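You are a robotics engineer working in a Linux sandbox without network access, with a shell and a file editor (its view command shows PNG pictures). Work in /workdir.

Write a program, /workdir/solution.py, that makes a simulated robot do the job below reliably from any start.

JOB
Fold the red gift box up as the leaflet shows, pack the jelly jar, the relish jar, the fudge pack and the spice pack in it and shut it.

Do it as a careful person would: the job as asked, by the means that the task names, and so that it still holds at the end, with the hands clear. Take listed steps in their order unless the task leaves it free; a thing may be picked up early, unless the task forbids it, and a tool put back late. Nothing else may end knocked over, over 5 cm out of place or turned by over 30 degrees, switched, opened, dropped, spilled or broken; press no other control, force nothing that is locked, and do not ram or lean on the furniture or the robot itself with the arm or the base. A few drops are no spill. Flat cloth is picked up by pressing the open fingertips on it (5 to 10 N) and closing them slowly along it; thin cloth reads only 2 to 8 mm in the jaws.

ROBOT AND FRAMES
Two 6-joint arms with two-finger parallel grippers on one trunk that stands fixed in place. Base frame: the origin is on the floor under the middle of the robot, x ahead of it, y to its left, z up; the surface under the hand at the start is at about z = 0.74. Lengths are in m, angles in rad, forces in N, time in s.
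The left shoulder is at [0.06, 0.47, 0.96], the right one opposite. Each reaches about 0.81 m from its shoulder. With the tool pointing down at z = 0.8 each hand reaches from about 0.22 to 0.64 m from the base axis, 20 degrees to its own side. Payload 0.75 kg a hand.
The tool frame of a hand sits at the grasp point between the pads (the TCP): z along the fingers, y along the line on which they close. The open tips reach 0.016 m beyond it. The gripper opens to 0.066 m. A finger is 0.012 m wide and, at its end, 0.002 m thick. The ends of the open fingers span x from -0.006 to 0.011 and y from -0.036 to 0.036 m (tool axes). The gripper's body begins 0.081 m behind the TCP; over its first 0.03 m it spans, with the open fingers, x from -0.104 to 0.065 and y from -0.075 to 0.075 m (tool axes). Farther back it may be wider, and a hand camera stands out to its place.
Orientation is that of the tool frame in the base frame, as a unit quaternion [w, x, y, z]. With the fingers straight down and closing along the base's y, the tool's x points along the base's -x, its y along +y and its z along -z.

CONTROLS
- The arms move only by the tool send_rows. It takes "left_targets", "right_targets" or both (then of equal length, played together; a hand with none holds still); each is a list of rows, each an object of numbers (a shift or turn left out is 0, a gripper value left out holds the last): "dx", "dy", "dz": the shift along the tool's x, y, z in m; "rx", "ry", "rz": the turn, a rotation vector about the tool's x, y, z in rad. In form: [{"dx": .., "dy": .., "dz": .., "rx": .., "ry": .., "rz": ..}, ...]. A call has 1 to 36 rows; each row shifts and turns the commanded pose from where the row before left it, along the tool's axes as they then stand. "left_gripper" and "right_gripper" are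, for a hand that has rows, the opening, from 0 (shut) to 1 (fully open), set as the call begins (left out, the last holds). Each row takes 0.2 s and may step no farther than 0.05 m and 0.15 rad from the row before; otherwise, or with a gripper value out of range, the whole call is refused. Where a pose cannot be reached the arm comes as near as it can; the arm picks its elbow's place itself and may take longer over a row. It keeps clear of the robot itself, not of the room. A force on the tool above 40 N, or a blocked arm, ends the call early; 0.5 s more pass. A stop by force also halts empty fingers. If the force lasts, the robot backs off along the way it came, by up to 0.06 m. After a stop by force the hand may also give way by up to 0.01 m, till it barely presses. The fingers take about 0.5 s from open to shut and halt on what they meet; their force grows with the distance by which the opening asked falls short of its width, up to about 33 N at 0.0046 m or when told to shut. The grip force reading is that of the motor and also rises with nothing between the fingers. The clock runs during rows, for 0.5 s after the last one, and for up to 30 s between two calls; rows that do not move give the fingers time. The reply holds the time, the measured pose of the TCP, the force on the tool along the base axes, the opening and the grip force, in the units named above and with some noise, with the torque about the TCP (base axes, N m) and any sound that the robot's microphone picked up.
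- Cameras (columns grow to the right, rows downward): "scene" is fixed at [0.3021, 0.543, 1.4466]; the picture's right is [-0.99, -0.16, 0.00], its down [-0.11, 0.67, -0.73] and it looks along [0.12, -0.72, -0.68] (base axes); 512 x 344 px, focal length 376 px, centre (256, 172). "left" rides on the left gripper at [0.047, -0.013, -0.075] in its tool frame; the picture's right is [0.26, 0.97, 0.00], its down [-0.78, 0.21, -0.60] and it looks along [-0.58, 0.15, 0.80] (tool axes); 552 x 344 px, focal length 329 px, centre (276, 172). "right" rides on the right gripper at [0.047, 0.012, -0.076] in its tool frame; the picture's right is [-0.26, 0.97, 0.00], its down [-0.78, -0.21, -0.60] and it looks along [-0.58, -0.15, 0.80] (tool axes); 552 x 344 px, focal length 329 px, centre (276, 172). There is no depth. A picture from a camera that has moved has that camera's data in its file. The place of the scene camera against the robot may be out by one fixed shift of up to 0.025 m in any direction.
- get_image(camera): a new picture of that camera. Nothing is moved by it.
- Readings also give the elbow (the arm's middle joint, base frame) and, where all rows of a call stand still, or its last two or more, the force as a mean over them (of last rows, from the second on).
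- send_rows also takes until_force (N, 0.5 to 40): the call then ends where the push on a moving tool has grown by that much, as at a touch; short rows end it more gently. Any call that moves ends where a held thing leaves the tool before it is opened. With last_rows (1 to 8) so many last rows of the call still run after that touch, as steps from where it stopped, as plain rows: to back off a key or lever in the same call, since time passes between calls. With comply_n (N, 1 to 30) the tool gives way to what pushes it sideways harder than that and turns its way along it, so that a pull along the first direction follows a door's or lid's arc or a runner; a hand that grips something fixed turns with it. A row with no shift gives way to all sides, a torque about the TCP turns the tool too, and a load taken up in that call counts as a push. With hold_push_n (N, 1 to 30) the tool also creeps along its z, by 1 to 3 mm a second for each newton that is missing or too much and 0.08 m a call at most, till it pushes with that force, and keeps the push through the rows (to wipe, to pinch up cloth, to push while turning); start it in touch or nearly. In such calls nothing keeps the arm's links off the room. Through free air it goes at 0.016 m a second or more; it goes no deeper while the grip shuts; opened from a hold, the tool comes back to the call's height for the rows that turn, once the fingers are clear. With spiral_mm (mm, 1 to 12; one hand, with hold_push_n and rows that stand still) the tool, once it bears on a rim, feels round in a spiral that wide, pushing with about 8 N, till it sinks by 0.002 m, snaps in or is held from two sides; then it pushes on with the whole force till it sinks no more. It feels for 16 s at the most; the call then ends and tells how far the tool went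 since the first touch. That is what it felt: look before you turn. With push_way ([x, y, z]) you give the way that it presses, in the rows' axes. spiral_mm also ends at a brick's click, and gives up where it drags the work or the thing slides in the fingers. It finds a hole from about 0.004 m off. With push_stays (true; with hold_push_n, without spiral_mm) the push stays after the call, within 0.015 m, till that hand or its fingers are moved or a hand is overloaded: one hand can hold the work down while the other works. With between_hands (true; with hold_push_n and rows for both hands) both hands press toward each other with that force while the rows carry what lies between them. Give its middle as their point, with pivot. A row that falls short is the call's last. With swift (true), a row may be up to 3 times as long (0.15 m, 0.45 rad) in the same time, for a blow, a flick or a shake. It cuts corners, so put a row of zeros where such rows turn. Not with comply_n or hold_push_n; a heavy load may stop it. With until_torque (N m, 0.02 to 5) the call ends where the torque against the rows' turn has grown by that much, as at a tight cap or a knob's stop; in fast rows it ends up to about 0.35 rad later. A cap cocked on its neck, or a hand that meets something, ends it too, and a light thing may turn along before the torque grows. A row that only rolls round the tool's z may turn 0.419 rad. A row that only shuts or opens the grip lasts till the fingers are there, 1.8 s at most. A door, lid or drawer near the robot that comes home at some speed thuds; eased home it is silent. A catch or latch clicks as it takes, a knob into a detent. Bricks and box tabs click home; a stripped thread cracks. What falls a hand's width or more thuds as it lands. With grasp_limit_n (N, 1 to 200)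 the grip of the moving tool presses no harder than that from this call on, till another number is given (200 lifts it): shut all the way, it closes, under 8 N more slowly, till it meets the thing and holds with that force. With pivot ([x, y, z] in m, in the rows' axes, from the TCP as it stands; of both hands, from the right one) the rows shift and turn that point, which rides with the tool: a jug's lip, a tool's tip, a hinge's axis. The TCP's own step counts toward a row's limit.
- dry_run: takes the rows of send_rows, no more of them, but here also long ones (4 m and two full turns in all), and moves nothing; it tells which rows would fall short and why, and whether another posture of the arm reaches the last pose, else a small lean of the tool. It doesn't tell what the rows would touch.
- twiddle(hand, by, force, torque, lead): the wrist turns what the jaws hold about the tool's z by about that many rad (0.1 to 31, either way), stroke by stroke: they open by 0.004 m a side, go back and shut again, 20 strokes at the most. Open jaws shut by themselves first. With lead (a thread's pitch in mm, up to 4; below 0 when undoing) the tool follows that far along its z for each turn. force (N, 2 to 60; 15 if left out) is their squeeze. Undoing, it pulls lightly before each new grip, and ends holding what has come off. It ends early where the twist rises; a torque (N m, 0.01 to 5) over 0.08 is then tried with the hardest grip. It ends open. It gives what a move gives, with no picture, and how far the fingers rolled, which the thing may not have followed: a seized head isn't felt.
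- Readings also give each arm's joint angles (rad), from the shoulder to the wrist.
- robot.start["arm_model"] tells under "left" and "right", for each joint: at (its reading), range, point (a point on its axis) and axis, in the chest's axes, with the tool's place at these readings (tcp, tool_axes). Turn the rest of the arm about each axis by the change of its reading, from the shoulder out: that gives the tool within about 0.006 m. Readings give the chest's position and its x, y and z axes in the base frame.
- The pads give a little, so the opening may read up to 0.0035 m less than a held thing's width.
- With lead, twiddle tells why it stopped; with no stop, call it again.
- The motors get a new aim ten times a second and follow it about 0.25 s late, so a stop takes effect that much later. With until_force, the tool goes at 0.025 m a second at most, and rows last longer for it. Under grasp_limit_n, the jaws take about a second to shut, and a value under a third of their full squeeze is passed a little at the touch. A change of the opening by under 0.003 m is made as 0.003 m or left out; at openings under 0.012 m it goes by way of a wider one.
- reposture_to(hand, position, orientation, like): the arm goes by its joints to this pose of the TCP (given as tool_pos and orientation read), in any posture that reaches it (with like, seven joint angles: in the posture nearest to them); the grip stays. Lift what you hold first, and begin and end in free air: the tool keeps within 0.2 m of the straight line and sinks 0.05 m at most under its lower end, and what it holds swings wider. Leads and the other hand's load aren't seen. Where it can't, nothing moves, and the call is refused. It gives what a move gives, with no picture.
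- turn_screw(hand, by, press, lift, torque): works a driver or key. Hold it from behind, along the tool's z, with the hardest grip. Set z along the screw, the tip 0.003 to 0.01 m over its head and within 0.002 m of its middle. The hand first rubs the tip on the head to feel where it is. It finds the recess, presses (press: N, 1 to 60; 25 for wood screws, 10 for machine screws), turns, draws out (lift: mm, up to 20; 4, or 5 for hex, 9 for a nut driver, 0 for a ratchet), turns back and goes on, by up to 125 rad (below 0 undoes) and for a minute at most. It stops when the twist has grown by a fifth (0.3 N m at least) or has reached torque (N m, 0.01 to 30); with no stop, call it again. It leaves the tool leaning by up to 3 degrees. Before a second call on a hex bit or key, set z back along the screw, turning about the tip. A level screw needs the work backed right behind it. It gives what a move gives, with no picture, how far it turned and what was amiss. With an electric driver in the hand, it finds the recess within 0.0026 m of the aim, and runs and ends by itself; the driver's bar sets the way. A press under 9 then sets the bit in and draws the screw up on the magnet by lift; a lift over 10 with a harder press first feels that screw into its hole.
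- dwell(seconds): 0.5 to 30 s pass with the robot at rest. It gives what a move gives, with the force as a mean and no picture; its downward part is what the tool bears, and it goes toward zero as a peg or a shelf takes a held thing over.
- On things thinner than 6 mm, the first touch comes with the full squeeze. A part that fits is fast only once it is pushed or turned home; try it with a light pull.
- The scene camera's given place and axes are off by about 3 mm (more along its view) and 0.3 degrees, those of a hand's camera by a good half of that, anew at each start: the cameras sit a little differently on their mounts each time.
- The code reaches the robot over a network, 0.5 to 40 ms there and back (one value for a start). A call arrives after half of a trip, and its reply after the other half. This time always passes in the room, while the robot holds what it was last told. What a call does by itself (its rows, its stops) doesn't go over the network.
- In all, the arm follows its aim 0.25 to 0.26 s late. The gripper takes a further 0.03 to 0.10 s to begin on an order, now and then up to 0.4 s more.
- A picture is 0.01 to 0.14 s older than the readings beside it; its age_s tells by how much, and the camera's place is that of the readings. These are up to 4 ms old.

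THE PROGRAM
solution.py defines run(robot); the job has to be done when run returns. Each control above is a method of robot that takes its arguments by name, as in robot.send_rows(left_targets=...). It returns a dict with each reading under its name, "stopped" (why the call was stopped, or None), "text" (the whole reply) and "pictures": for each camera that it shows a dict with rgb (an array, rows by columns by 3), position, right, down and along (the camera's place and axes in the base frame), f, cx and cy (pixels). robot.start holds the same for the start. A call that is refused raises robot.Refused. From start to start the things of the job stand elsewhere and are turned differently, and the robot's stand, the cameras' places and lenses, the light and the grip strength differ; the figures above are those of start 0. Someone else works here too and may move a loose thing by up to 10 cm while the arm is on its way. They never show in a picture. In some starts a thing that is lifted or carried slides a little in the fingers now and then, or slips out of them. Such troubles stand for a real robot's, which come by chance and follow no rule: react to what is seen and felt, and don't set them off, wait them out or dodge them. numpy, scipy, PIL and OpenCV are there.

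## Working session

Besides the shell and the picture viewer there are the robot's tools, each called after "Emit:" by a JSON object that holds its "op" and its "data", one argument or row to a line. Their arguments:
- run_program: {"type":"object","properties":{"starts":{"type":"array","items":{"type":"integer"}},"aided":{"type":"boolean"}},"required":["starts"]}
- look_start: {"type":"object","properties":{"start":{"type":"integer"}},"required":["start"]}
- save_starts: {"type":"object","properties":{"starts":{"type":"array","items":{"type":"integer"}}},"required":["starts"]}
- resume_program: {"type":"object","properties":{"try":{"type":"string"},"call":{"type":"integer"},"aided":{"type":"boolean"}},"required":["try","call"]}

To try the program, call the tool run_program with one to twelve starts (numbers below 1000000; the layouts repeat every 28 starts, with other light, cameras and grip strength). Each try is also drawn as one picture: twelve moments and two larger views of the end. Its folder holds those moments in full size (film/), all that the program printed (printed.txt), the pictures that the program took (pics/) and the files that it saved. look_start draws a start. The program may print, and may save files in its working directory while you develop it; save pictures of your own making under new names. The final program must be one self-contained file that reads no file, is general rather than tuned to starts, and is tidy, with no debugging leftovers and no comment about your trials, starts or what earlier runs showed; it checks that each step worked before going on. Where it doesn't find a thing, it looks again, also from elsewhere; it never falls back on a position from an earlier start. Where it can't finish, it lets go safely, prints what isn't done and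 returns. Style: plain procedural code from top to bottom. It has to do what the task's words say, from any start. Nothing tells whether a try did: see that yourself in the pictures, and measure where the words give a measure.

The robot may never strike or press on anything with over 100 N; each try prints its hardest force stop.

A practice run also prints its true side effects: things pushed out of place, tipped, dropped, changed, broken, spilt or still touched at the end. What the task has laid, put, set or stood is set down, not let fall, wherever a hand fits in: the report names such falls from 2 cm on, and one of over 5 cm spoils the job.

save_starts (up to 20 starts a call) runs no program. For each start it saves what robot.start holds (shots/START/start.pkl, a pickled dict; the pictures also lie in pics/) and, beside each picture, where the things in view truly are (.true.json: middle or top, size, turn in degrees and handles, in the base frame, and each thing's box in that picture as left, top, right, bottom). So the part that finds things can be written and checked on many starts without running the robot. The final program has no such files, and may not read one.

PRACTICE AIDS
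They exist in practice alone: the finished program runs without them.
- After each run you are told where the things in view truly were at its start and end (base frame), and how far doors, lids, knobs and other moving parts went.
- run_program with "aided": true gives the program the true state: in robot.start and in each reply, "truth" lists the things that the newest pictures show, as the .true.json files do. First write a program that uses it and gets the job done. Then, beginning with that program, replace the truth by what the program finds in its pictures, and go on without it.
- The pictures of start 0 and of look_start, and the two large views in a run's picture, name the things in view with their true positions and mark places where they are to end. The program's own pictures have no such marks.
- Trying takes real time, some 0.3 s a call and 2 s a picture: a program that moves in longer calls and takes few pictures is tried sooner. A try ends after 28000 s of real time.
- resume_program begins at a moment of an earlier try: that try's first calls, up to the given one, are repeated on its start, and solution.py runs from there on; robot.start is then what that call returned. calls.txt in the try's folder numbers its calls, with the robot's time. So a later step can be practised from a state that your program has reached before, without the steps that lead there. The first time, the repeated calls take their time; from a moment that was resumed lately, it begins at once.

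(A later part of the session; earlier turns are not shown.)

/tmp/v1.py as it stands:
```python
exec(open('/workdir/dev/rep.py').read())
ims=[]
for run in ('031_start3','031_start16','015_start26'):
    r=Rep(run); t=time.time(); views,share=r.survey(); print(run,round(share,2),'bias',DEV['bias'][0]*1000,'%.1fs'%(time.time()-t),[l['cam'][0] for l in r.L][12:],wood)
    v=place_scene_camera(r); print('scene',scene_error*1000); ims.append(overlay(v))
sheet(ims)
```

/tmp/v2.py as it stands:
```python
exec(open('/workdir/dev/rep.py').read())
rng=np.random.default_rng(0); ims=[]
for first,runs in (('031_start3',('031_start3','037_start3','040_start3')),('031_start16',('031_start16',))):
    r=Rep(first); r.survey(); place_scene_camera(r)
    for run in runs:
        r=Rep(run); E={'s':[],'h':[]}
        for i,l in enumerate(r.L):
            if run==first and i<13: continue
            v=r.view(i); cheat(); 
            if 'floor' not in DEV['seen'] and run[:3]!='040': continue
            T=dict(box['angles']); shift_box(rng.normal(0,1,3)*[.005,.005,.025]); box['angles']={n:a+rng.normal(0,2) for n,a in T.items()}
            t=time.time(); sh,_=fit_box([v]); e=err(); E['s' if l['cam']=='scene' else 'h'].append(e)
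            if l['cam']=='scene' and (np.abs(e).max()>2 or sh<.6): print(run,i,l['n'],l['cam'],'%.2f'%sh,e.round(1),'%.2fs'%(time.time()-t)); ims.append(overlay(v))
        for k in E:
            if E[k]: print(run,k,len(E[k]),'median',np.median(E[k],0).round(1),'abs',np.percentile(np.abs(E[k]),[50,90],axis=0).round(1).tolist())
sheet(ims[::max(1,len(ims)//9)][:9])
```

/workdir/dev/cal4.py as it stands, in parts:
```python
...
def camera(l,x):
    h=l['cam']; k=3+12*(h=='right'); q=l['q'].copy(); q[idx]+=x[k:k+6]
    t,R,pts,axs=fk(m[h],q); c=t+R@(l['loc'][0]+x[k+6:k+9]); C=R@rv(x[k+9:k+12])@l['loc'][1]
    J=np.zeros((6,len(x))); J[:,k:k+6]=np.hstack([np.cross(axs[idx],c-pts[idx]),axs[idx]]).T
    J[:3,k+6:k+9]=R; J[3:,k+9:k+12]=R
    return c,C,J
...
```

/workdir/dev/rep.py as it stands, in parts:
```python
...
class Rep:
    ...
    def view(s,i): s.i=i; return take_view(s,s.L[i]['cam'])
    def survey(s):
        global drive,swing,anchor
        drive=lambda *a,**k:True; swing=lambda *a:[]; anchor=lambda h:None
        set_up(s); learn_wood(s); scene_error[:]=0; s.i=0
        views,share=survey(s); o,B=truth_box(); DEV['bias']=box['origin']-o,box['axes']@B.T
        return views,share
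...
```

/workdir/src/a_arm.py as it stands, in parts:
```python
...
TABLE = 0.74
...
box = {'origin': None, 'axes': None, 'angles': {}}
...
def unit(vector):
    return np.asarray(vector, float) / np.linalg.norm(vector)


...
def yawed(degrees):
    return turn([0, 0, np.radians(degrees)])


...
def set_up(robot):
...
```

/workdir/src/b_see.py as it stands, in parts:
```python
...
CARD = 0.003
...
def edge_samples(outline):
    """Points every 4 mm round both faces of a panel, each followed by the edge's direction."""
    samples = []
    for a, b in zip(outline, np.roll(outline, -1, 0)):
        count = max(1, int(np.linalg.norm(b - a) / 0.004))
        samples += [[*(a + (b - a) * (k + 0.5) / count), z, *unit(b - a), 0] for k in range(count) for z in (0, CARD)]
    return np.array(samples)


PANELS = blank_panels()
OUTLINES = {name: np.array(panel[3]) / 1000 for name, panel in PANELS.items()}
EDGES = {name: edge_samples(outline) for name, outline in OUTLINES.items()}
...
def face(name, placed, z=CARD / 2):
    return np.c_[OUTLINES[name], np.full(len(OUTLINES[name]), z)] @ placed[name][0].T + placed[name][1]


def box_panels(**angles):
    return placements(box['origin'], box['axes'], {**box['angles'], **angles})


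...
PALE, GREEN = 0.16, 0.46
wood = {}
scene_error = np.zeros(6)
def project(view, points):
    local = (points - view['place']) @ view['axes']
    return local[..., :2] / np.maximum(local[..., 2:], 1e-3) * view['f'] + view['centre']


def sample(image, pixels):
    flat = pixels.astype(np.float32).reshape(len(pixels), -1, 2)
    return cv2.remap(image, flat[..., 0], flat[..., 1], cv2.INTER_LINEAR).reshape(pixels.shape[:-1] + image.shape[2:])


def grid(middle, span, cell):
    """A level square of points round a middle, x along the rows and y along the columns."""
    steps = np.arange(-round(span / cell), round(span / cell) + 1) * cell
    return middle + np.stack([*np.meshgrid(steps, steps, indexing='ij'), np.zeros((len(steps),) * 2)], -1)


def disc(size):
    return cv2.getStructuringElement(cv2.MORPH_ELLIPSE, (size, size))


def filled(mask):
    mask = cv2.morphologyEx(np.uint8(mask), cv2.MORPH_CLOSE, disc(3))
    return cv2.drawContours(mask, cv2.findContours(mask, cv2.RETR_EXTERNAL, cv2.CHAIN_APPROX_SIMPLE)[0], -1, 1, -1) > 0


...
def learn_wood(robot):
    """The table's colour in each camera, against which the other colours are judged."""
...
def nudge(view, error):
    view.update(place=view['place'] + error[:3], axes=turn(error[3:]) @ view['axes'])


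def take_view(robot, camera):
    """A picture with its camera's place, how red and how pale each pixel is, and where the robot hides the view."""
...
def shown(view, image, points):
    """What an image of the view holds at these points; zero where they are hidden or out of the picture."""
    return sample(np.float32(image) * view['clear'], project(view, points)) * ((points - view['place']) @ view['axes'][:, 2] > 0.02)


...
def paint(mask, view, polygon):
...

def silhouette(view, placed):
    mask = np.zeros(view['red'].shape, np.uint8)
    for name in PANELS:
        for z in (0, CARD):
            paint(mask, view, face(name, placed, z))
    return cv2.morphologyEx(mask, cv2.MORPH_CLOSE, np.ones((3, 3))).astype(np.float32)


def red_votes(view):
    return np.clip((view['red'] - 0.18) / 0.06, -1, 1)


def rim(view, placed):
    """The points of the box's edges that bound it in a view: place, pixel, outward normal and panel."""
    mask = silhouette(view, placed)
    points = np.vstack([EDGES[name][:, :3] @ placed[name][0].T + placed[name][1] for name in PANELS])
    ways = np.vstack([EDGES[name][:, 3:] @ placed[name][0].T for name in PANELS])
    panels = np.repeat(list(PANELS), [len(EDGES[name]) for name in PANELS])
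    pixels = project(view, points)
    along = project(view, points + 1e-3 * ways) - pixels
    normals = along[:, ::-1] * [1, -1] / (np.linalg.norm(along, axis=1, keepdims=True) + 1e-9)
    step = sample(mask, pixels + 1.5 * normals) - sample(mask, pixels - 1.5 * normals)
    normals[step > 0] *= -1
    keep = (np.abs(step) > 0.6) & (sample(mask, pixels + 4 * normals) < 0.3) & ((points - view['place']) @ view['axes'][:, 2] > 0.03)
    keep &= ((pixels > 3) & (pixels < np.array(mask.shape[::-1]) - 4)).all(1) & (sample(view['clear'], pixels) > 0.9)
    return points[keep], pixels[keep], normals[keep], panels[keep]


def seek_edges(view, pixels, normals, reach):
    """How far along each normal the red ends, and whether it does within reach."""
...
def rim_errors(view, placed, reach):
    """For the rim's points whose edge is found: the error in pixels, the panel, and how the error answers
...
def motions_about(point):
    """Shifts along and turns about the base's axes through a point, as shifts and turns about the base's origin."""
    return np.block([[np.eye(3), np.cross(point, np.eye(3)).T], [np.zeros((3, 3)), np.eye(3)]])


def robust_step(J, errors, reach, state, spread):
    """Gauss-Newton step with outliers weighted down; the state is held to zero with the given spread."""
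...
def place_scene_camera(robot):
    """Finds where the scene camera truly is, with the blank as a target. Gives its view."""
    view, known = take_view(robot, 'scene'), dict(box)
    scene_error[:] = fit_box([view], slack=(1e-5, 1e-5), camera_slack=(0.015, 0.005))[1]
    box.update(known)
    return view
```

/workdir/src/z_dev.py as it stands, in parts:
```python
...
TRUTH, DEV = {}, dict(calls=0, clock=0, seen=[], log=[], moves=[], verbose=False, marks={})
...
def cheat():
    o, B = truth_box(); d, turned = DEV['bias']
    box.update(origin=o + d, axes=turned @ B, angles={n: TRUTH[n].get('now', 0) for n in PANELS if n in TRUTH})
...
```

View /workdir/v/a.png

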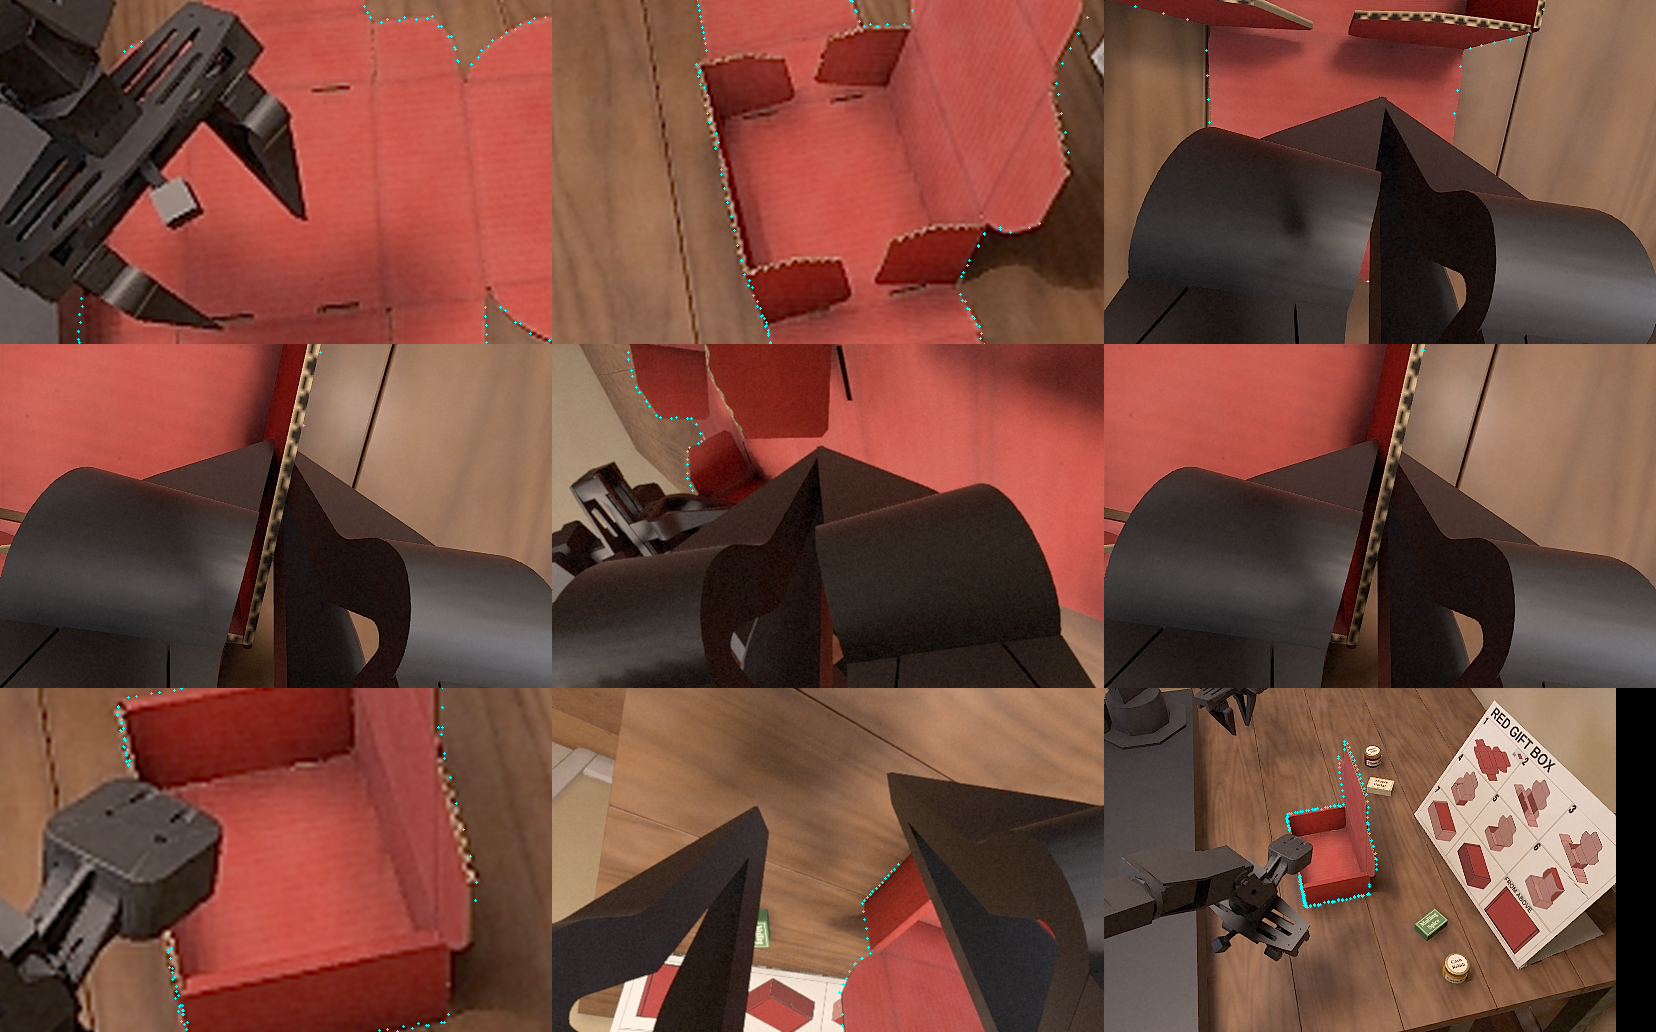

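```bash
cd /workdir; python3 - <<'E'
s=open('src/b_see.py').read()
s=s.replace('''"""Points every 4 mm round both faces of a panel, each followed by the edge's direction."""''','''"""Points every 3 mm round a panel, each followed by the edge's direction."""''')
s=s.replace('''        count = max(1, int(np.linalg.norm(b - a) / 0.004))
        samples += [[*(a + (b - a) * (k + 0.5) / count), z, *unit(b - a), 0] for k in range(count) for z in (0, CARD)]''','''        count = max(1, int(np.linalg.norm(b - a) / 0.003))
        samples += [[*(a + (b - a) * (k + 0.5) / count), 0, *unit(b - a), 0] for k in range(count)]''')
s=s.replace('''def silhouette(view, placed):
    mask = np.zeros(view['red'].shape, np.uint8)
    for name in PANELS:
        for z in (0, CARD):
            paint(mask, view, face(name, placed, z))
''','''def facing(view, name, placed):
    """Which face of a panel is turned to the camera. The faces are red, the cut edges are not."""
    R, shift = placed[name][:2]
    return CARD * ((view['place'] - shift) @ R[:, 2] > CARD / 2)


def silhouette(view, placed):
    mask = np.zeros(view['red'].shape, np.uint8)
    for name in PANELS:
        paint(mask, view, face(name, placed, facing(view, name, placed)))
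''')
s=s.replace('''points = np.vstack([EDGES[name][:, :3] @ placed[name][0].T + placed[name][1] for name in PANELS])''','''points = np.vstack([(EDGES[name][:, :3] + [0, 0, facing(view, name, placed)]) @ placed[name][0].T + placed[name][1] for name in PANELS])''')
open('src/b_see.py','w').write(s)
E
python3 /tmp/v1.py | cut -c1-70; python3 /tmp/v2.py | grep -v 037_start3.*scene
```

```text
031_start3 0.89 bias [-1.0491 -1.6266  0.    ] 1.1s ['s', 's', 's', 'l
scene [ 3.3386 -0.781  14.7432 -0.3771 -0.1744 -0.2723]
031_start16 0.85 bias [ 2.5215 -1.3376  0.    ] 1.1s ['s', 's', 's', '
scene [-3.2419 -1.7183  5.2787  0.9058  0.2875 -2.1907]
015_start26 0.88 bias [1.1116 2.2336 0.    ] 1.1s ['s', 's', 'r', 's',
scene [ 2.9885  3.5282 16.2787 -0.0072 -0.1296  0.4671]
031_start3 18 77 scene 0.82 [-0.6 -2.3  0.2] 0.02s
031_start3 31 130 scene 0.86 [-0.9 -3.5  0.3] 0.02s
031_start3 32 136 scene 0.80 [-0.6 -3.   0.4] 0.02s
031_start3 36 145 scene 0.69 [ 0.1 -4.9  0.4] 0.02s
031_start3 38 156 scene 0.84 [-0.6 -3.4  0.3] 0.02s
031_start3 41 160 scene 0.84 [-0.3 -2.5  0.5] 0.02s
031_start3 42 166 scene 0.74 [-0.4  3.9  0.3] 0.02s
031_start3 48 178 scene 0.78 [-0.3 -2.8 -0.1] 0.02s
031_start3 49 183 scene 0.77 [-1.2 -2.4 -0.3] 0.02s
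031_start3 50 185 scene 0.85 [-0.2 -3.5  0.2] 0.02s
031_start3 52 191 scene 0.86 [-0.1 -3.2  0. ] 0.02s
031_start3 53 196 scene 0.83 [-0.1 -3.3  0.4] 0.02s
031_start3 54 199 scene 0.74 [ 0.5 -2.6  0.3] 0.02s
031_start3 55 201 scene 0.58 [ 3.1 -3.6  1.2] 0.02s
031_start3 60 211 scene 0.65 [-0.7  2.1 -0.1] 0.02s
031_start3 s 28 median [-0.3 -1.4  0.3] abs [[0.4, 2.2, 0.3], [1.0, 3.6, 0.4]]
031_start3 h 22 median [ 0.1 -0.   0.2] abs [[1.2, 2.6, 0.3], [5.0, 5.1, 1.6]]
037_start3 s 37 median [ 1.8  1.  -0.1] abs [[2.3, 1.7, 0.5], [5.2, 5.1, 0.9]]
037_start3 h 19 median [-1.3 -1.1  0.1] abs [[1.9, 1.8, 0.5], [5.6, 5.3, 1.3]]
040_start3 0 379 scene 0.86 [5.9 0.8 0.2] 0.02s
040_start3 1 384 scene 0.88 [ 3.9  0.7 -0.3] 0.02s
040_start3 2 388 scene 0.82 [5.9 1.7 0.5] 0.02s
040_start3 3 389 scene 0.75 [ 4.5 -1.8  0.2] 0.02s
040_start3 4 393 scene 0.88 [ 2.6  0.9 -1.4] 0.02s
040_start3 5 395 scene 0.86 [ 2.9  2.2 -1.4] 0.02s
040_start3 6 397 scene 0.68 [0.9 2.2 0. ] 0.02s
040_start3 9 403 scene 0.85 [ 0.3  2.6 -0.3] 0.02s
040_start3 10 405 scene 0.88 [0.5 2.4 0.1] 0.02s
040_start3 11 407 scene 0.81 [0.6 2.7 0. ] 0.02s
040_start3 12 409 scene 0.85 [ 2.7  2.5 -1.5] 0.02s
040_start3 13 412 scene 0.77 [ 4.6  4.3 -1.8] 0.02s
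040_start3 14 414 scene 0.89 [ 2.6  1.8 -0.8] 0.02s
040_start3 s 16 median [ 2.6  1.9 -0.1] abs [[2.6, 1.9, 0.5], [5.2, 2.7, 1.4]]
031_start16 17 74 scene 0.76 [3.4 0.9 0.7] 0.02s
031_start16 19 83 scene 0.80 [1.3 3.2 0.1] 0.02s
031_start16 s 5 median [ 1.3 -0.5  0.1] abs [[1.3, 1.3, 0.4], [2.6, 2.6, 0.6]]
031_start16 h 7 median [ 0.6 -0.6 -0.1] abs [[1.1, 2.3, 0.8], [3.4, 8.6, 1.6]]
```

```bash
cd /workdir; cat > /tmp/v4.py <<'E'
exec(open('/workdir/dev/rep.py').read())
r=Rep('031_start3'); r.survey(); place_scene_camera(r); print(scene_error*1000)
data=[]
for run in ('031_start3','037_start3','040_start3'):
    r=Rep(run)
    for i,l in enumerate(r.L):
        if l['cam']=='scene':
            v=r.view(i); cheat()
            if 'floor' in DEV['seen'] and TRUTH['floor']['tilt']==0: data.append((v,copy.deepcopy(box),set(DEV['seen'])))
print(len(data)); tot=np.zeros(6)
for it in range(4):
    J=[];E=[];P=[]
    for v,b,seen in data:
        box.update(b); e,p,a,_=rim_errors(v,box_panels(),4); J.append(-a@motions_about(v['place'])); E.append(e); P.append(p)
    J=np.vstack(J);E=np.concatenate(E);P=np.concatenate(P)
    st=robust_step(np.c_[J,np.ones(len(J))],E,4,np.zeros(7),[.02]*3+[.01]*3+[1]); tot+=st[:6]
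    for v,_,_ in data: nudge(v,st[:6])
print('more',tot*1000,'grow',st[6])
R={}
for v,b,seen in data:
    box.update(b); pl=box_panels(); pts,px,nr,pn=rim(v,pl); e,f=seek_edges(v,px,nr,4)
    for p,n,x in zip(pts[f],pn[f],e[f]):
        loc=pl[n][0].T@(p-pl[n][1]); O=OUTLINES[n]; k=np.argmin([np.linalg.norm(a+np.clip((loc[:2]-a)@(c-a)/((c-a)@(c-a)),0,1)*(c-a)-loc[:2]) for a,c in zip(O,np.roll(O,-1,0))])
        R.setdefault((n,int(round(b['angles'].get(n,0)/45)*45),tuple(np.int32(np.round((O[k]+O[(k+1)%len(O)])*500)).tolist())),[]).append(x*np.linalg.norm(p-v['place'])/v['f']*1000)
for k in sorted(R):
    if len(R[k])>60: print(*k,len(R[k]),'%.1f'%np.median(R[k]),end=' | ')
E
python3 /tmp/v4.py
```

```text
[ 3.3386 -0.781  14.7432 -0.3771 -0.1744 -0.2723]
81
more [ 1.0267 -3.4403 12.567  -4.8624  5.1844 -2.7674] grow 0.14156041215024606
back 90 (129, 0) 254 2.9 | floor 0 (-64, 0) 902 -2.2 | floor 0 (0, -98) 364 1.3 | front 90 (-129, -52) 566 -3.4 | front 90 (-129, 52) 809 -3.9 | front 90 (-96, -95) 613 0.3 | front 90 (-96, 95) 565 -4.7 | front 90 (-64, 0) 1156 -4.1 | left back ear 90 (126, 112) 138 -0.5 | left front ear 0 (-90, 154) 66 0.7 | left front ear 90 (-97, 95) 408 -2.6 | left inner 0 (-60, 202) 538 2.1 | left inner 0 (0, 234) 1043 0.0 | left inner 0 (60, 202) 390 -0.2 | left outer 0 (-65, 131) 94 1.8 | left outer 90 (-65, 131) 404 -4.1 | left outer 90 (0, 163) 620 1.2 | left top 90 (0, 163) 875 -1.0 | left top 90 (0, 170) 81 3.0 | left wing 0 (134, 94) 62 -0.1 | left wing 0 (139, 107) 185 0.1 | left wing 0 (149, 119) 204 0.1 | left wing 0 (170, 134) 458 0.2 | left wing 0 (206, 142) 544 1.0 | left wing 0 (237, 114) 372 2.5 | left wing 90 (170, 134) 74 -0.1 | left wing 90 (206, 142) 92 1.2 | lid 0 (191, -87) 287 2.3 | lid 0 (254, 0) 213 4.1 | lid 45 (129, 0) 285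 1.3 | lid 90 (129, 0) 306 1.0 | right back ear 0 (90, -154) 67 3.1 | right back ear 0 (118, -142) 87 -0.3 | right back ear 0 (126, -112) 80 -1.1 | right back ear 90 (97, -95) 116 2.5 | right front ear 90 (-97, -95) 283 1.5 | right inner 0 (-60, -202) 362 1.4 | right inner 0 (0, -234) 561 1.4 | right inner 0 (60, -202) 348 0.6 | right outer 0 (-65, -131) 67 1.5 | right outer 0 (65, -131) 72 0.9 | right outer 45 (-65, -131) 63 1.7 | right outer 90 (-65, -131) 380 0.8 | right outer 90 (0, -98) 1157 -0.9 | right outer 90 (65, -131) 291 -0.0 | right wing 0 (189, -87) 100 1.4 | right wing 0 (206, -142) 405 0.8 | right wing 0 (237, -114) 923 0.3 | right wing 90 (189, -87) 176 0.9 | tuck 0 (254, 0) 62 3.8 | tuck 0 (276, -82) 818 1.3 | tuck 0 (276, 82) 506 0.3 | tuck 0 (302, -81) 120 -0.1 | tuck 0 (302, 81) 65 0.8 | tuck 0 (309, -77) 118 -0.6 | tuck 0 (313, -70) 156 -0.2 | tuck 0 (313, 70) 75 -0.2 | tuck 0 (314, 0) 2257 -0.1 | tuck 45 (254, 0) 220 0.6 | tuck 90 (254, 0) 110 4.6 | 
```

```bash
cd /workdir; python3 - <<'E'
s=open('src/b_see.py').read()
s=s.replace('''def red_votes(view):''','''def telling(view, placed):
    """The clear part of a view, less the panels seen edge-on, whose cut edge hides where the red ends."""
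    mask = view['clear'].copy()
    for name in PANELS:
        corners = face(name, placed)
        ray = corners.mean(0) - view['place']
        if abs(ray @ placed[name][0][:, 2]) * 0.065 * view['f'] < 3.5 * (ray @ ray) and ((corners - view['place']) @ view['axes'][:, 2] > 0.02).all():
            cv2.polylines(mask, [np.int32(np.round(project(view, corners)))], True, 0, 3)
    return mask


def red_votes(view):''')
s=s.replace("(sample(view['clear'], pixels) > 0.9)\n    return points[keep]","(sample(telling(view, placed), pixels) > 0.9)\n    return points[keep]")
open('src/b_see.py','w').write(s)
E
python3 /tmp/v4.py; echo; python3 /tmp/v2.py | grep -v start.*scene
```

```text
[ 3.3386 -0.781  14.7432 -0.3771 -0.1744 -0.2723]
81
more [ 0.5149 -2.4428 11.3429 -4.6425  4.7269 -3.684 ] grow 0.1580236279947375
back 90 (129, 0) 269 3.1 | floor 0 (0, -98) 285 0.9 | left back ear 90 (126, 112) 137 -0.5 | left inner 0 (-60, 202) 541 1.5 | left inner 0 (0, 234) 1042 0.0 | left inner 0 (60, 202) 391 0.3 | left outer 90 (0, 163) 523 1.1 | left top 90 (0, 163) 865 -1.0 | left wing 0 (139, 107) 184 -0.1 | left wing 0 (149, 119) 207 -0.2 | left wing 0 (170, 134) 458 -0.1 | left wing 0 (206, 142) 533 0.7 | left wing 0 (237, 114) 378 2.6 | left wing 90 (170, 134) 74 -0.4 | left wing 90 (206, 142) 92 0.9 | lid 0 (191, -87) 266 2.5 | lid 0 (254, 0) 199 4.1 | lid 45 (129, 0) 285 1.5 | lid 90 (129, 0) 306 1.2 | right back ear 0 (90, -154) 66 2.4 | right back ear 0 (118, -142) 85 -0.3 | right back ear 0 (126, -112) 82 -1.0 | right back ear 90 (97, -95) 106 2.4 | right inner 0 (-60, -202) 365 1.1 | right inner 0 (0, -234) 560 0.8 | right inner 0 (60, -202) 346 0.6 | right outer 0 (65, -131) 73 1.0 | right outer 90 (0, -98) 1135 -1.2 | right outer 90 (65, -131) 297 -0.0 | right wing 0 (189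, -87) 98 1.4 | right wing 0 (206, -142) 398 0.7 | right wing 0 (237, -114) 922 0.3 | right wing 90 (189, -87) 167 0.8 | tuck 0 (254, 0) 63 3.8 | tuck 0 (276, -82) 820 1.3 | tuck 0 (276, 82) 508 0.1 | tuck 0 (302, -81) 120 -0.1 | tuck 0 (302, 81) 65 0.6 | tuck 0 (309, -77) 118 -0.6 | tuck 0 (313, -70) 156 -0.3 | tuck 0 (313, 70) 71 -0.2 | tuck 0 (314, 0) 2252 -0.1 | tuck 45 (254, 0) 220 0.7 | tuck 90 (254, 0) 110 4.6 | 
031_start3 s 28 median [-0.5 -1.4  0.3] abs [[0.6, 2.1, 0.3], [1.3, 3.9, 0.5]]
031_start3 h 22 median [ 0.1 -0.1  0.2] abs [[1.2, 2.6, 0.3], [5.0, 5.0, 1.6]]
037_start3 s 37 median [-1.   0.1  0.1] abs [[2.3, 1.6, 0.4], [4.7, 5.5, 0.9]]
037_start3 h 19 median [-1.3 -1.1  0.1] abs [[1.9, 1.8, 0.5], [5.6, 5.3, 1.3]]
040_start3 s 16 median [-0.5  1.7  0.2] abs [[1.2, 1.8, 0.3], [4.4, 2.2, 0.8]]
031_start16 s 5 median [ 1.3 -0.5  0.1] abs [[1.3, 1.3, 0.4], [2.6, 2.6, 0.6]]
031_start16 h 7 median [ 0.6 -0.6 -0.1] abs [[1.1, 2.3, 0.8], [3.4, 8.7, 1.6]]
```

```bash
cd /workdir; cat > src/c_find.py <<'E'


# ---------------------------------------------------------------- finding the jars and packs

SIZES = {'jelly jar': (0.043, 0.043, 0.04), 'relish jar': (0.043, 0.043, 0.04),
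         'fudge pack': (0.06, 0.036, 0.02), 'spice pack': (0.055, 0.036, 0.02)}
items = {}
table = {}


def outside(name, points, yaw):
    """How far points, given from a thing's middle, lie outside its footprint; below zero inside it."""
    if 'jar' in name:
        return np.linalg.norm(points[..., :2], axis=-1) - SIZES[name][0] / 2
    return (np.abs(points @ yawed(yaw))[..., :2] - np.array(SIZES[name][:2]) / 2).max(-1)


def colour_votes(views, name, points, cell):
    """From -1 to 1 at level points: whether the views show a small patch of the thing's colour there."""
    votes, weights = 0, 1e-6
    for view in views:
        green = filled(view['tint'] * view['clear'] > GREEN)
        colour = green if name == 'spice pack' else filled(view['tint'] * view['clear'] > PALE) & (cv2.dilate(np.uint8(green), disc(5)) == 0)
        patches = shown(view, colour, points)
        _, labels, stats, _ = cv2.connectedComponentsWithStats(np.uint8(patches > 0.3))
        bulky = (stats[:, cv2.CC_STAT_AREA] * cell ** 2 > 0.008)[labels] & (labels > 0)
        weight = ~bulky / np.linalg.norm(points - view['place'], axis=-1)
        seen = shown(view, np.ones_like(colour), points)
        votes, weights = votes + weight * (2 * patches - seen), weights + weight * seen
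    return np.float32(votes / np.maximum(weights, 0.5))


def shape_scores(votes, name, yaw, cell):
    """Up to 1 where the thing's footprint covers its colour and has other colours round it."""
    depth = -outside(name, grid(np.zeros(3), 0.05, cell), yaw)
    pattern = np.clip(depth / 0.01, -1, 1) * (depth > -0.016)
    pattern = np.where(pattern > 0, pattern / pattern[pattern > 0].sum(), pattern / -pattern[pattern < 0].sum()) / 2
    return cv2.filter2D(votes, -1, np.float32(pattern), borderType=cv2.BORDER_CONSTANT)


def locate(views, name, around, span):
    """Place and yaw of a thing whose foot is level with a point and within a span of it; None if the views don't show it."""
    cell, level = (0.001 if span < 0.06 else 0.003), np.array([0, 0, 0.038 if 'jar' in name else 0.012])
    points = grid(around + level, span + 0.05, cell)
    votes = colour_votes(views, name, points, cell)
    yaws = [0] if 'jar' in name else range(0, 180, 3)
    scores = np.array([shape_scores(votes, name, yaw, cell) for yaw in yaws])
    allowed = (np.abs(points - around)[..., :2].max(-1) < span) & (points[..., 0] > 0.2) & (points[..., 0] < 0.76)
    for other in items:
        if other != name and 'held' not in items[other]:
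            allowed &= outside(other, points - items[other]['place'], items[other]['yaw']) > 0.008
    k, i, j = np.unravel_index((scores * allowed).argmax(), scores.shape)
    DEV['score'] = scores[k, i, j]
    return dict(place=points[i, j] - level, yaw=yaws[k]) if allowed[i, j] and scores[k, i, j] > 0.55 else None


def darkness(views, place):
    """How dark the side of a jar is; the jelly is much darker than the relish."""
    around = np.array([yawed(a)[0] for a in range(0, 360, 10)])
    shades = []
    for view in views:
        side = place + 0.021 * around[around @ unit((view['place'] - place) * [1, 1, 0]) > 0.5] + [0, 0, 0.008]
        shade = shown(view, view['rgb'][..., 1] / wood[view['camera']][1], side)
        if unit(view['place'] - place)[2] < 0.9:
            shades += list(shade[shade > 0])
    return -np.percentile(shades or [0.5], 25)


def find_items(views):
    """Finds the four things on the table. True if the views show them all."""
    items.clear()
    for name in reversed(SIZES):
        found = locate(views, name, np.array([0.48, 0, TABLE]), 0.55)
        if not found:
            return False
        items[name] = found
    items['relish jar'], items['jelly jar'] = sorted((items['relish jar'], items['jelly jar']), key=lambda jar: darkness(views, jar['place']))
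    return True


def map_table(views):
    """Finds the table's side edges and the foot of what stands at its back."""
    cell = 0.005
    points = grid(np.array([0.5, 0, TABLE]), 0.6, cell)
    x, y = points[:, 0, 0], points[0, :, 1]
    bare, seen, steps, pairs = 0, 1e-6, 0, 1e-6
    for view in views:
        clear = shown(view, np.ones_like(view['red']), points) > 0.99
        bare, seen = bare + shown(view, view['tint'] < PALE, points), seen + clear
        colour = np.log(cv2.blur(sample(view['rgb'], project(view, points)), (1, 9)) + 5)
        usable = cv2.erode(np.uint8(clear & (shown(view, view['red'], points) < 0.15)), np.ones((9, 5)))
        steps, pairs = steps + np.abs(np.roll(colour, 1, 1) - np.roll(colour, -1, 1)).max(2) * usable, pairs + usable
    edge = np.median((steps / pairs)[(x > 0.25) & (x < 0.65)], 0)
    DEV['edge'] = y, edge
    table['sides'] = [side * min([0.6] + list(side * y[(side * y > 0.24) & (edge > 0.12)])) for side in (-1, 1)]
    taken = (bare < 0.25 * seen) & (seen > 0.5) & (points[..., 0] > 0.55) & (y > table['sides'][0]) & (y < table['sides'][1])
    for name, item in items.items():
        taken &= outside(name, points - item['place'], item['yaw']) > 0.012
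    taken = cv2.morphologyEx(np.uint8(taken), cv2.MORPH_OPEN, np.ones((2, 3)))
    feet = np.array([[x[column.argmax()], across, TABLE] for column, across in zip(taken.T, y) if column.any()] + [[1.1, 0, TABLE]])
    table['leaflet'] = np.vstack([feet + [0.25 * height, 0, height] for height in np.arange(0, 0.25, 0.015)])
E
cat > /tmp/v5.py <<'E'
exec(open('/workdir/dev/rep.py').read())
import json
class St:
    def __init__(s,n): s.start=pickle.load(open('/workdir/shots/%d/start.pkl'%n,'rb'))
    def get_image(s,camera): return s.start
for run in ('031_start3','031_start16','015_start26'):
    r=Rep(run); views,_=r.survey(); views.append(place_scene_camera(r)); t=time.time(); ok=find_items(views)
    print(run,ok,'%.1fs'%(time.time()-t),[(n[:5],((items[n]['place']-TRUTH[n]['centre'])[:2]*1000).round().tolist(),int((items[n]['yaw']-TRUTH[n]['yaw']+90)%180-90)*('pack' in n)) for n in items])
    map_table(views); F=table['leaflet']; F=F[F[:,2]==TABLE]; print(table['sides'],(F[::8,:2]*100).round().astype(int).tolist()); y,e=DEV['edge']; print((e[(y<-.2)&(y>-.45)]*100).round().astype(int),(e[y>.2]*100).round().astype(int))
for n in range(28):
    r=St(n); set_up(r); learn_wood(r); scene_error[:]=0; T={}
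    for f in glob.glob(f'/workdir/shots/{n}/pics/*.true.json'):
        t=json.load(open(f)); T.update({x['name']:x for x in (t['things'] if isinstance(t,dict) else t)})
    out=[]
    for cam in ('scene','left','right'):
        v=take_view(r,cam); t=json.load(open(f'/workdir/shots/{n}/pics/000_{cam}.true.json')); t=t['things'] if isinstance(t,dict) else t
        for x in t:
            if x['name'] in SIZES and x.get('box') and min(x['box'][:2])>3 and x['box'][3]<340 and x['box'][2]<505:
                items.clear(); locate([v],x['name'],np.array([*x['centre'][:2],TABLE]),0.04); out.append('%s%s%.0f'%(cam[0],x['name'][0].upper(),DEV['score']*100))
    print(n,' '.join(out))
E
python3 /tmp/v5.py
```

```text
031_start3 None 0.0s [('jelly', [-1.0, -2.0], 0), ('relis', [-1.0, -2.0], 0), ('fudge', [-1.0, -2.0], 0), ('spice', [-1.0, -2.0], 0)]
[-0.6, 0.6] [[78, -41], [72, -32], [110, -28], [108, -24], [92, -20], [70, -16], [70, -12], [68, -8], [68, -4], [68, 0], [66, 4], [66, 8], [100, 12], [100, 16], [99, 20], [100, 24], [99, 29], [99, 32], [91, 36], [94, 40], [98, 44], [102, 48], [102, 52]]
[0 0 0 0 0 0 0 0 0 0 0 0 0 0 0 0 0 1 2 1 2 2 3 3 4 3 3 4 4 5 6 4 3 4 6 7 7 4 6 3 4 3 5 4 4 0 0 0 0] [  5   5   5   5   5   6   3   3   2   2   2   2   3   4   4   5   3   3   2   3   3   3   3   3   3   3   3   3   2   2   2   2   1   2   4   3   2   2   2   4   4   2   2   2   2   2   2   2   2
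   2   2   3   3   3   3   2   2   2   3   2   2   2   2   1   1   1   2   2   2   2   2   2   2   2   1   1   1   1   1 304]
031_start16 None 0.0s [('jelly', [3.0, -1.0], 0), ('relis', [3.0, -1.0], 0), ('fudge', [3.0, -1.0], 0), ('spice', [3.0, -1.0], 0)]
[np.float64(-0.325), 0.6] [[72, -32], [78, -28], [68, -24], [68, -20], [68, -16], [68, -12], [69, -8], [69, -4], [69, 0], [70, 4], [70, 8], [70, 12], [100, 16], [101, 20], [105, 24], [100, 28], [106, 32]]
[ 1  1  1  1  1  2  1  1  1  1  1  2  1  1  1  1  2  3  2  2  1  2 12 31 19  5  2  3  3  3  4  5  5  5  5  6  4  2  4  3  5  5  5  3  4  4  6 11  5] [4 4 4 4 4 5 4 4 4 4 3 4 4 4 3 3 4 3 3 3 3 2 1 1 1 1 1 1 1 0 0 0 0 0 0 0 0 0 0 0 0 0 0 0 0 0 0 0 0 0 0 0 0 0 0 0 0 0 0 0 0 0 0 0 0 0 0 0 0 0 0 0 0 0 0 0 0 0 0 0]
015_start26 None 0.0s [('jelly', [1.0, 2.0], 0), ('relis', [1.0, 2.0], 0), ('fudge', [1.0, 2.0], 0), ('spice', [1.0, 2.0], 0)]
[-0.6, 0.6] [[84, -50], [72, -46], [70, -42], [76, -38], [66, -34], [74, -28], [74, -24], [72, -20], [72, -16], [70, -12], [70, -8], [68, -4], [68, 0], [67, 4], [66, 8], [76, 12], [100, 16], [103, 20], [107, 24], [78, 29], [80, 32], [83, 36], [86, 40], [88, 44], [91, 48], [94, 52], [97, 57]]
[ 0  0  0  0  0  0  0  0  0  0  0  0  0  0  0  0  0  0  0  0  0  0  0  0  0  0  0  2  4  3  2  3  3  4  4  4  4  4  5  6  9 11 10  6  3  3  3  3  4] [  3   2   1   2   2   2   2   2   2   2   3   3   4   4   4   3   1   2   2   1   2   2   1   1   2   2   2   1   1   1   3   4   3   3   3   2   2   2   2   2   3   2   2   2   2   3   3   1   2
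   2   3   2   1   2   2   2   1   2   2   1   2   2   3   3   3   2   1   2   3   2   2   2   2   2   2   1   2   2   3 318]
0 sJ99 sR98 sF86 sS93 lJ97 lF82 rR95 rS95
1 sJ63 sR24 sF96 sS30 lJ36 lF85 rR32 rS88
2 sJ99 sR99 sF20 sS97 lJ99 lF31 rR91 rS95
3 sJ19 sR93 sF91 sS88 lJ80 lF87 rR55 rS92
4 sJ98 sR79 sF54 sS98 lJ57 lF90 rR51 rS91
5 sJ98 sR95 sF49 sS97 lJ98 lF29 rS94
6 sJ99 sF95 sS37 lJ94 lF76 rR87 rS95
7 sJ67 sR98 sF76 sS90 lJ90 lF71 rR96 rS99
8 sJ18 sR99 sF79 sS99 lJ97 lF85 rR99 rS95
9 sJ45 sR24 sF94 sS67 lJ88 lF83 rR98 rS93
10 sJ86 sR61 sS56 lJ99 lF97 rR97 rS92
11 sR94 sF24 sS90 rR99 rS93
12 sJ73 sR95 sF75 sS88 lJ90 lF96 rR98 rS78
13 sJ88 sR96 sF97 sS24 lJ94 lF96 rR90 rS84
14 sJ96 sR91 sF84 sS82 lJ99 lF94 rR96 rS99
15 sJ66 sR79 sF78 sS31 lJ89 lF85 rR97 rS99
16 sJ95 sR97 sF92 sS82 lJ80 lF95 rR78 rS95
17 sJ94 sR93 sF94 sS88 lJ99 lF94 rR97 rS96
18 sJ98 sR17 sF91 sS93 lJ91 lF83 rR36 rS95
19 sJ97 sR75 sF94 sS27 lJ38 lF81
20 sJ48 sR41 sF31 sS91 lJ96 lF31 rR94 rS99
21 sJ99 sR99 sF84 sS98 lJ97 lF85 rR99 rS77
22 sJ84 sR78 sF86 sS88 lF86 rS98
23 sJ39 sR85 sF84 sS97 lJ27 lF78 rR87 rS91
24 sJ97 sR60 sF91 sS92 lJ92 lF97 rS91
25 sJ84 sR41 sF80 sS96 lJ98 lF95 rR91 rS98
26 sR98 sF80 sS85 lJ35 lF85 rR97 rS95
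27 sJ18 sR85 sF65 sS91 lJ93 lF81 rR38 rS91
numpy/_core/fromnumeric.py:3860: RuntimeWarning: Mean of empty slice.
  return _methods._mean(a, axis=axis, dtype=dtype,
numpy/_core/_methods.py:136: RuntimeWarning: invalid value encountered in divide
  ret = um.true_divide(
```

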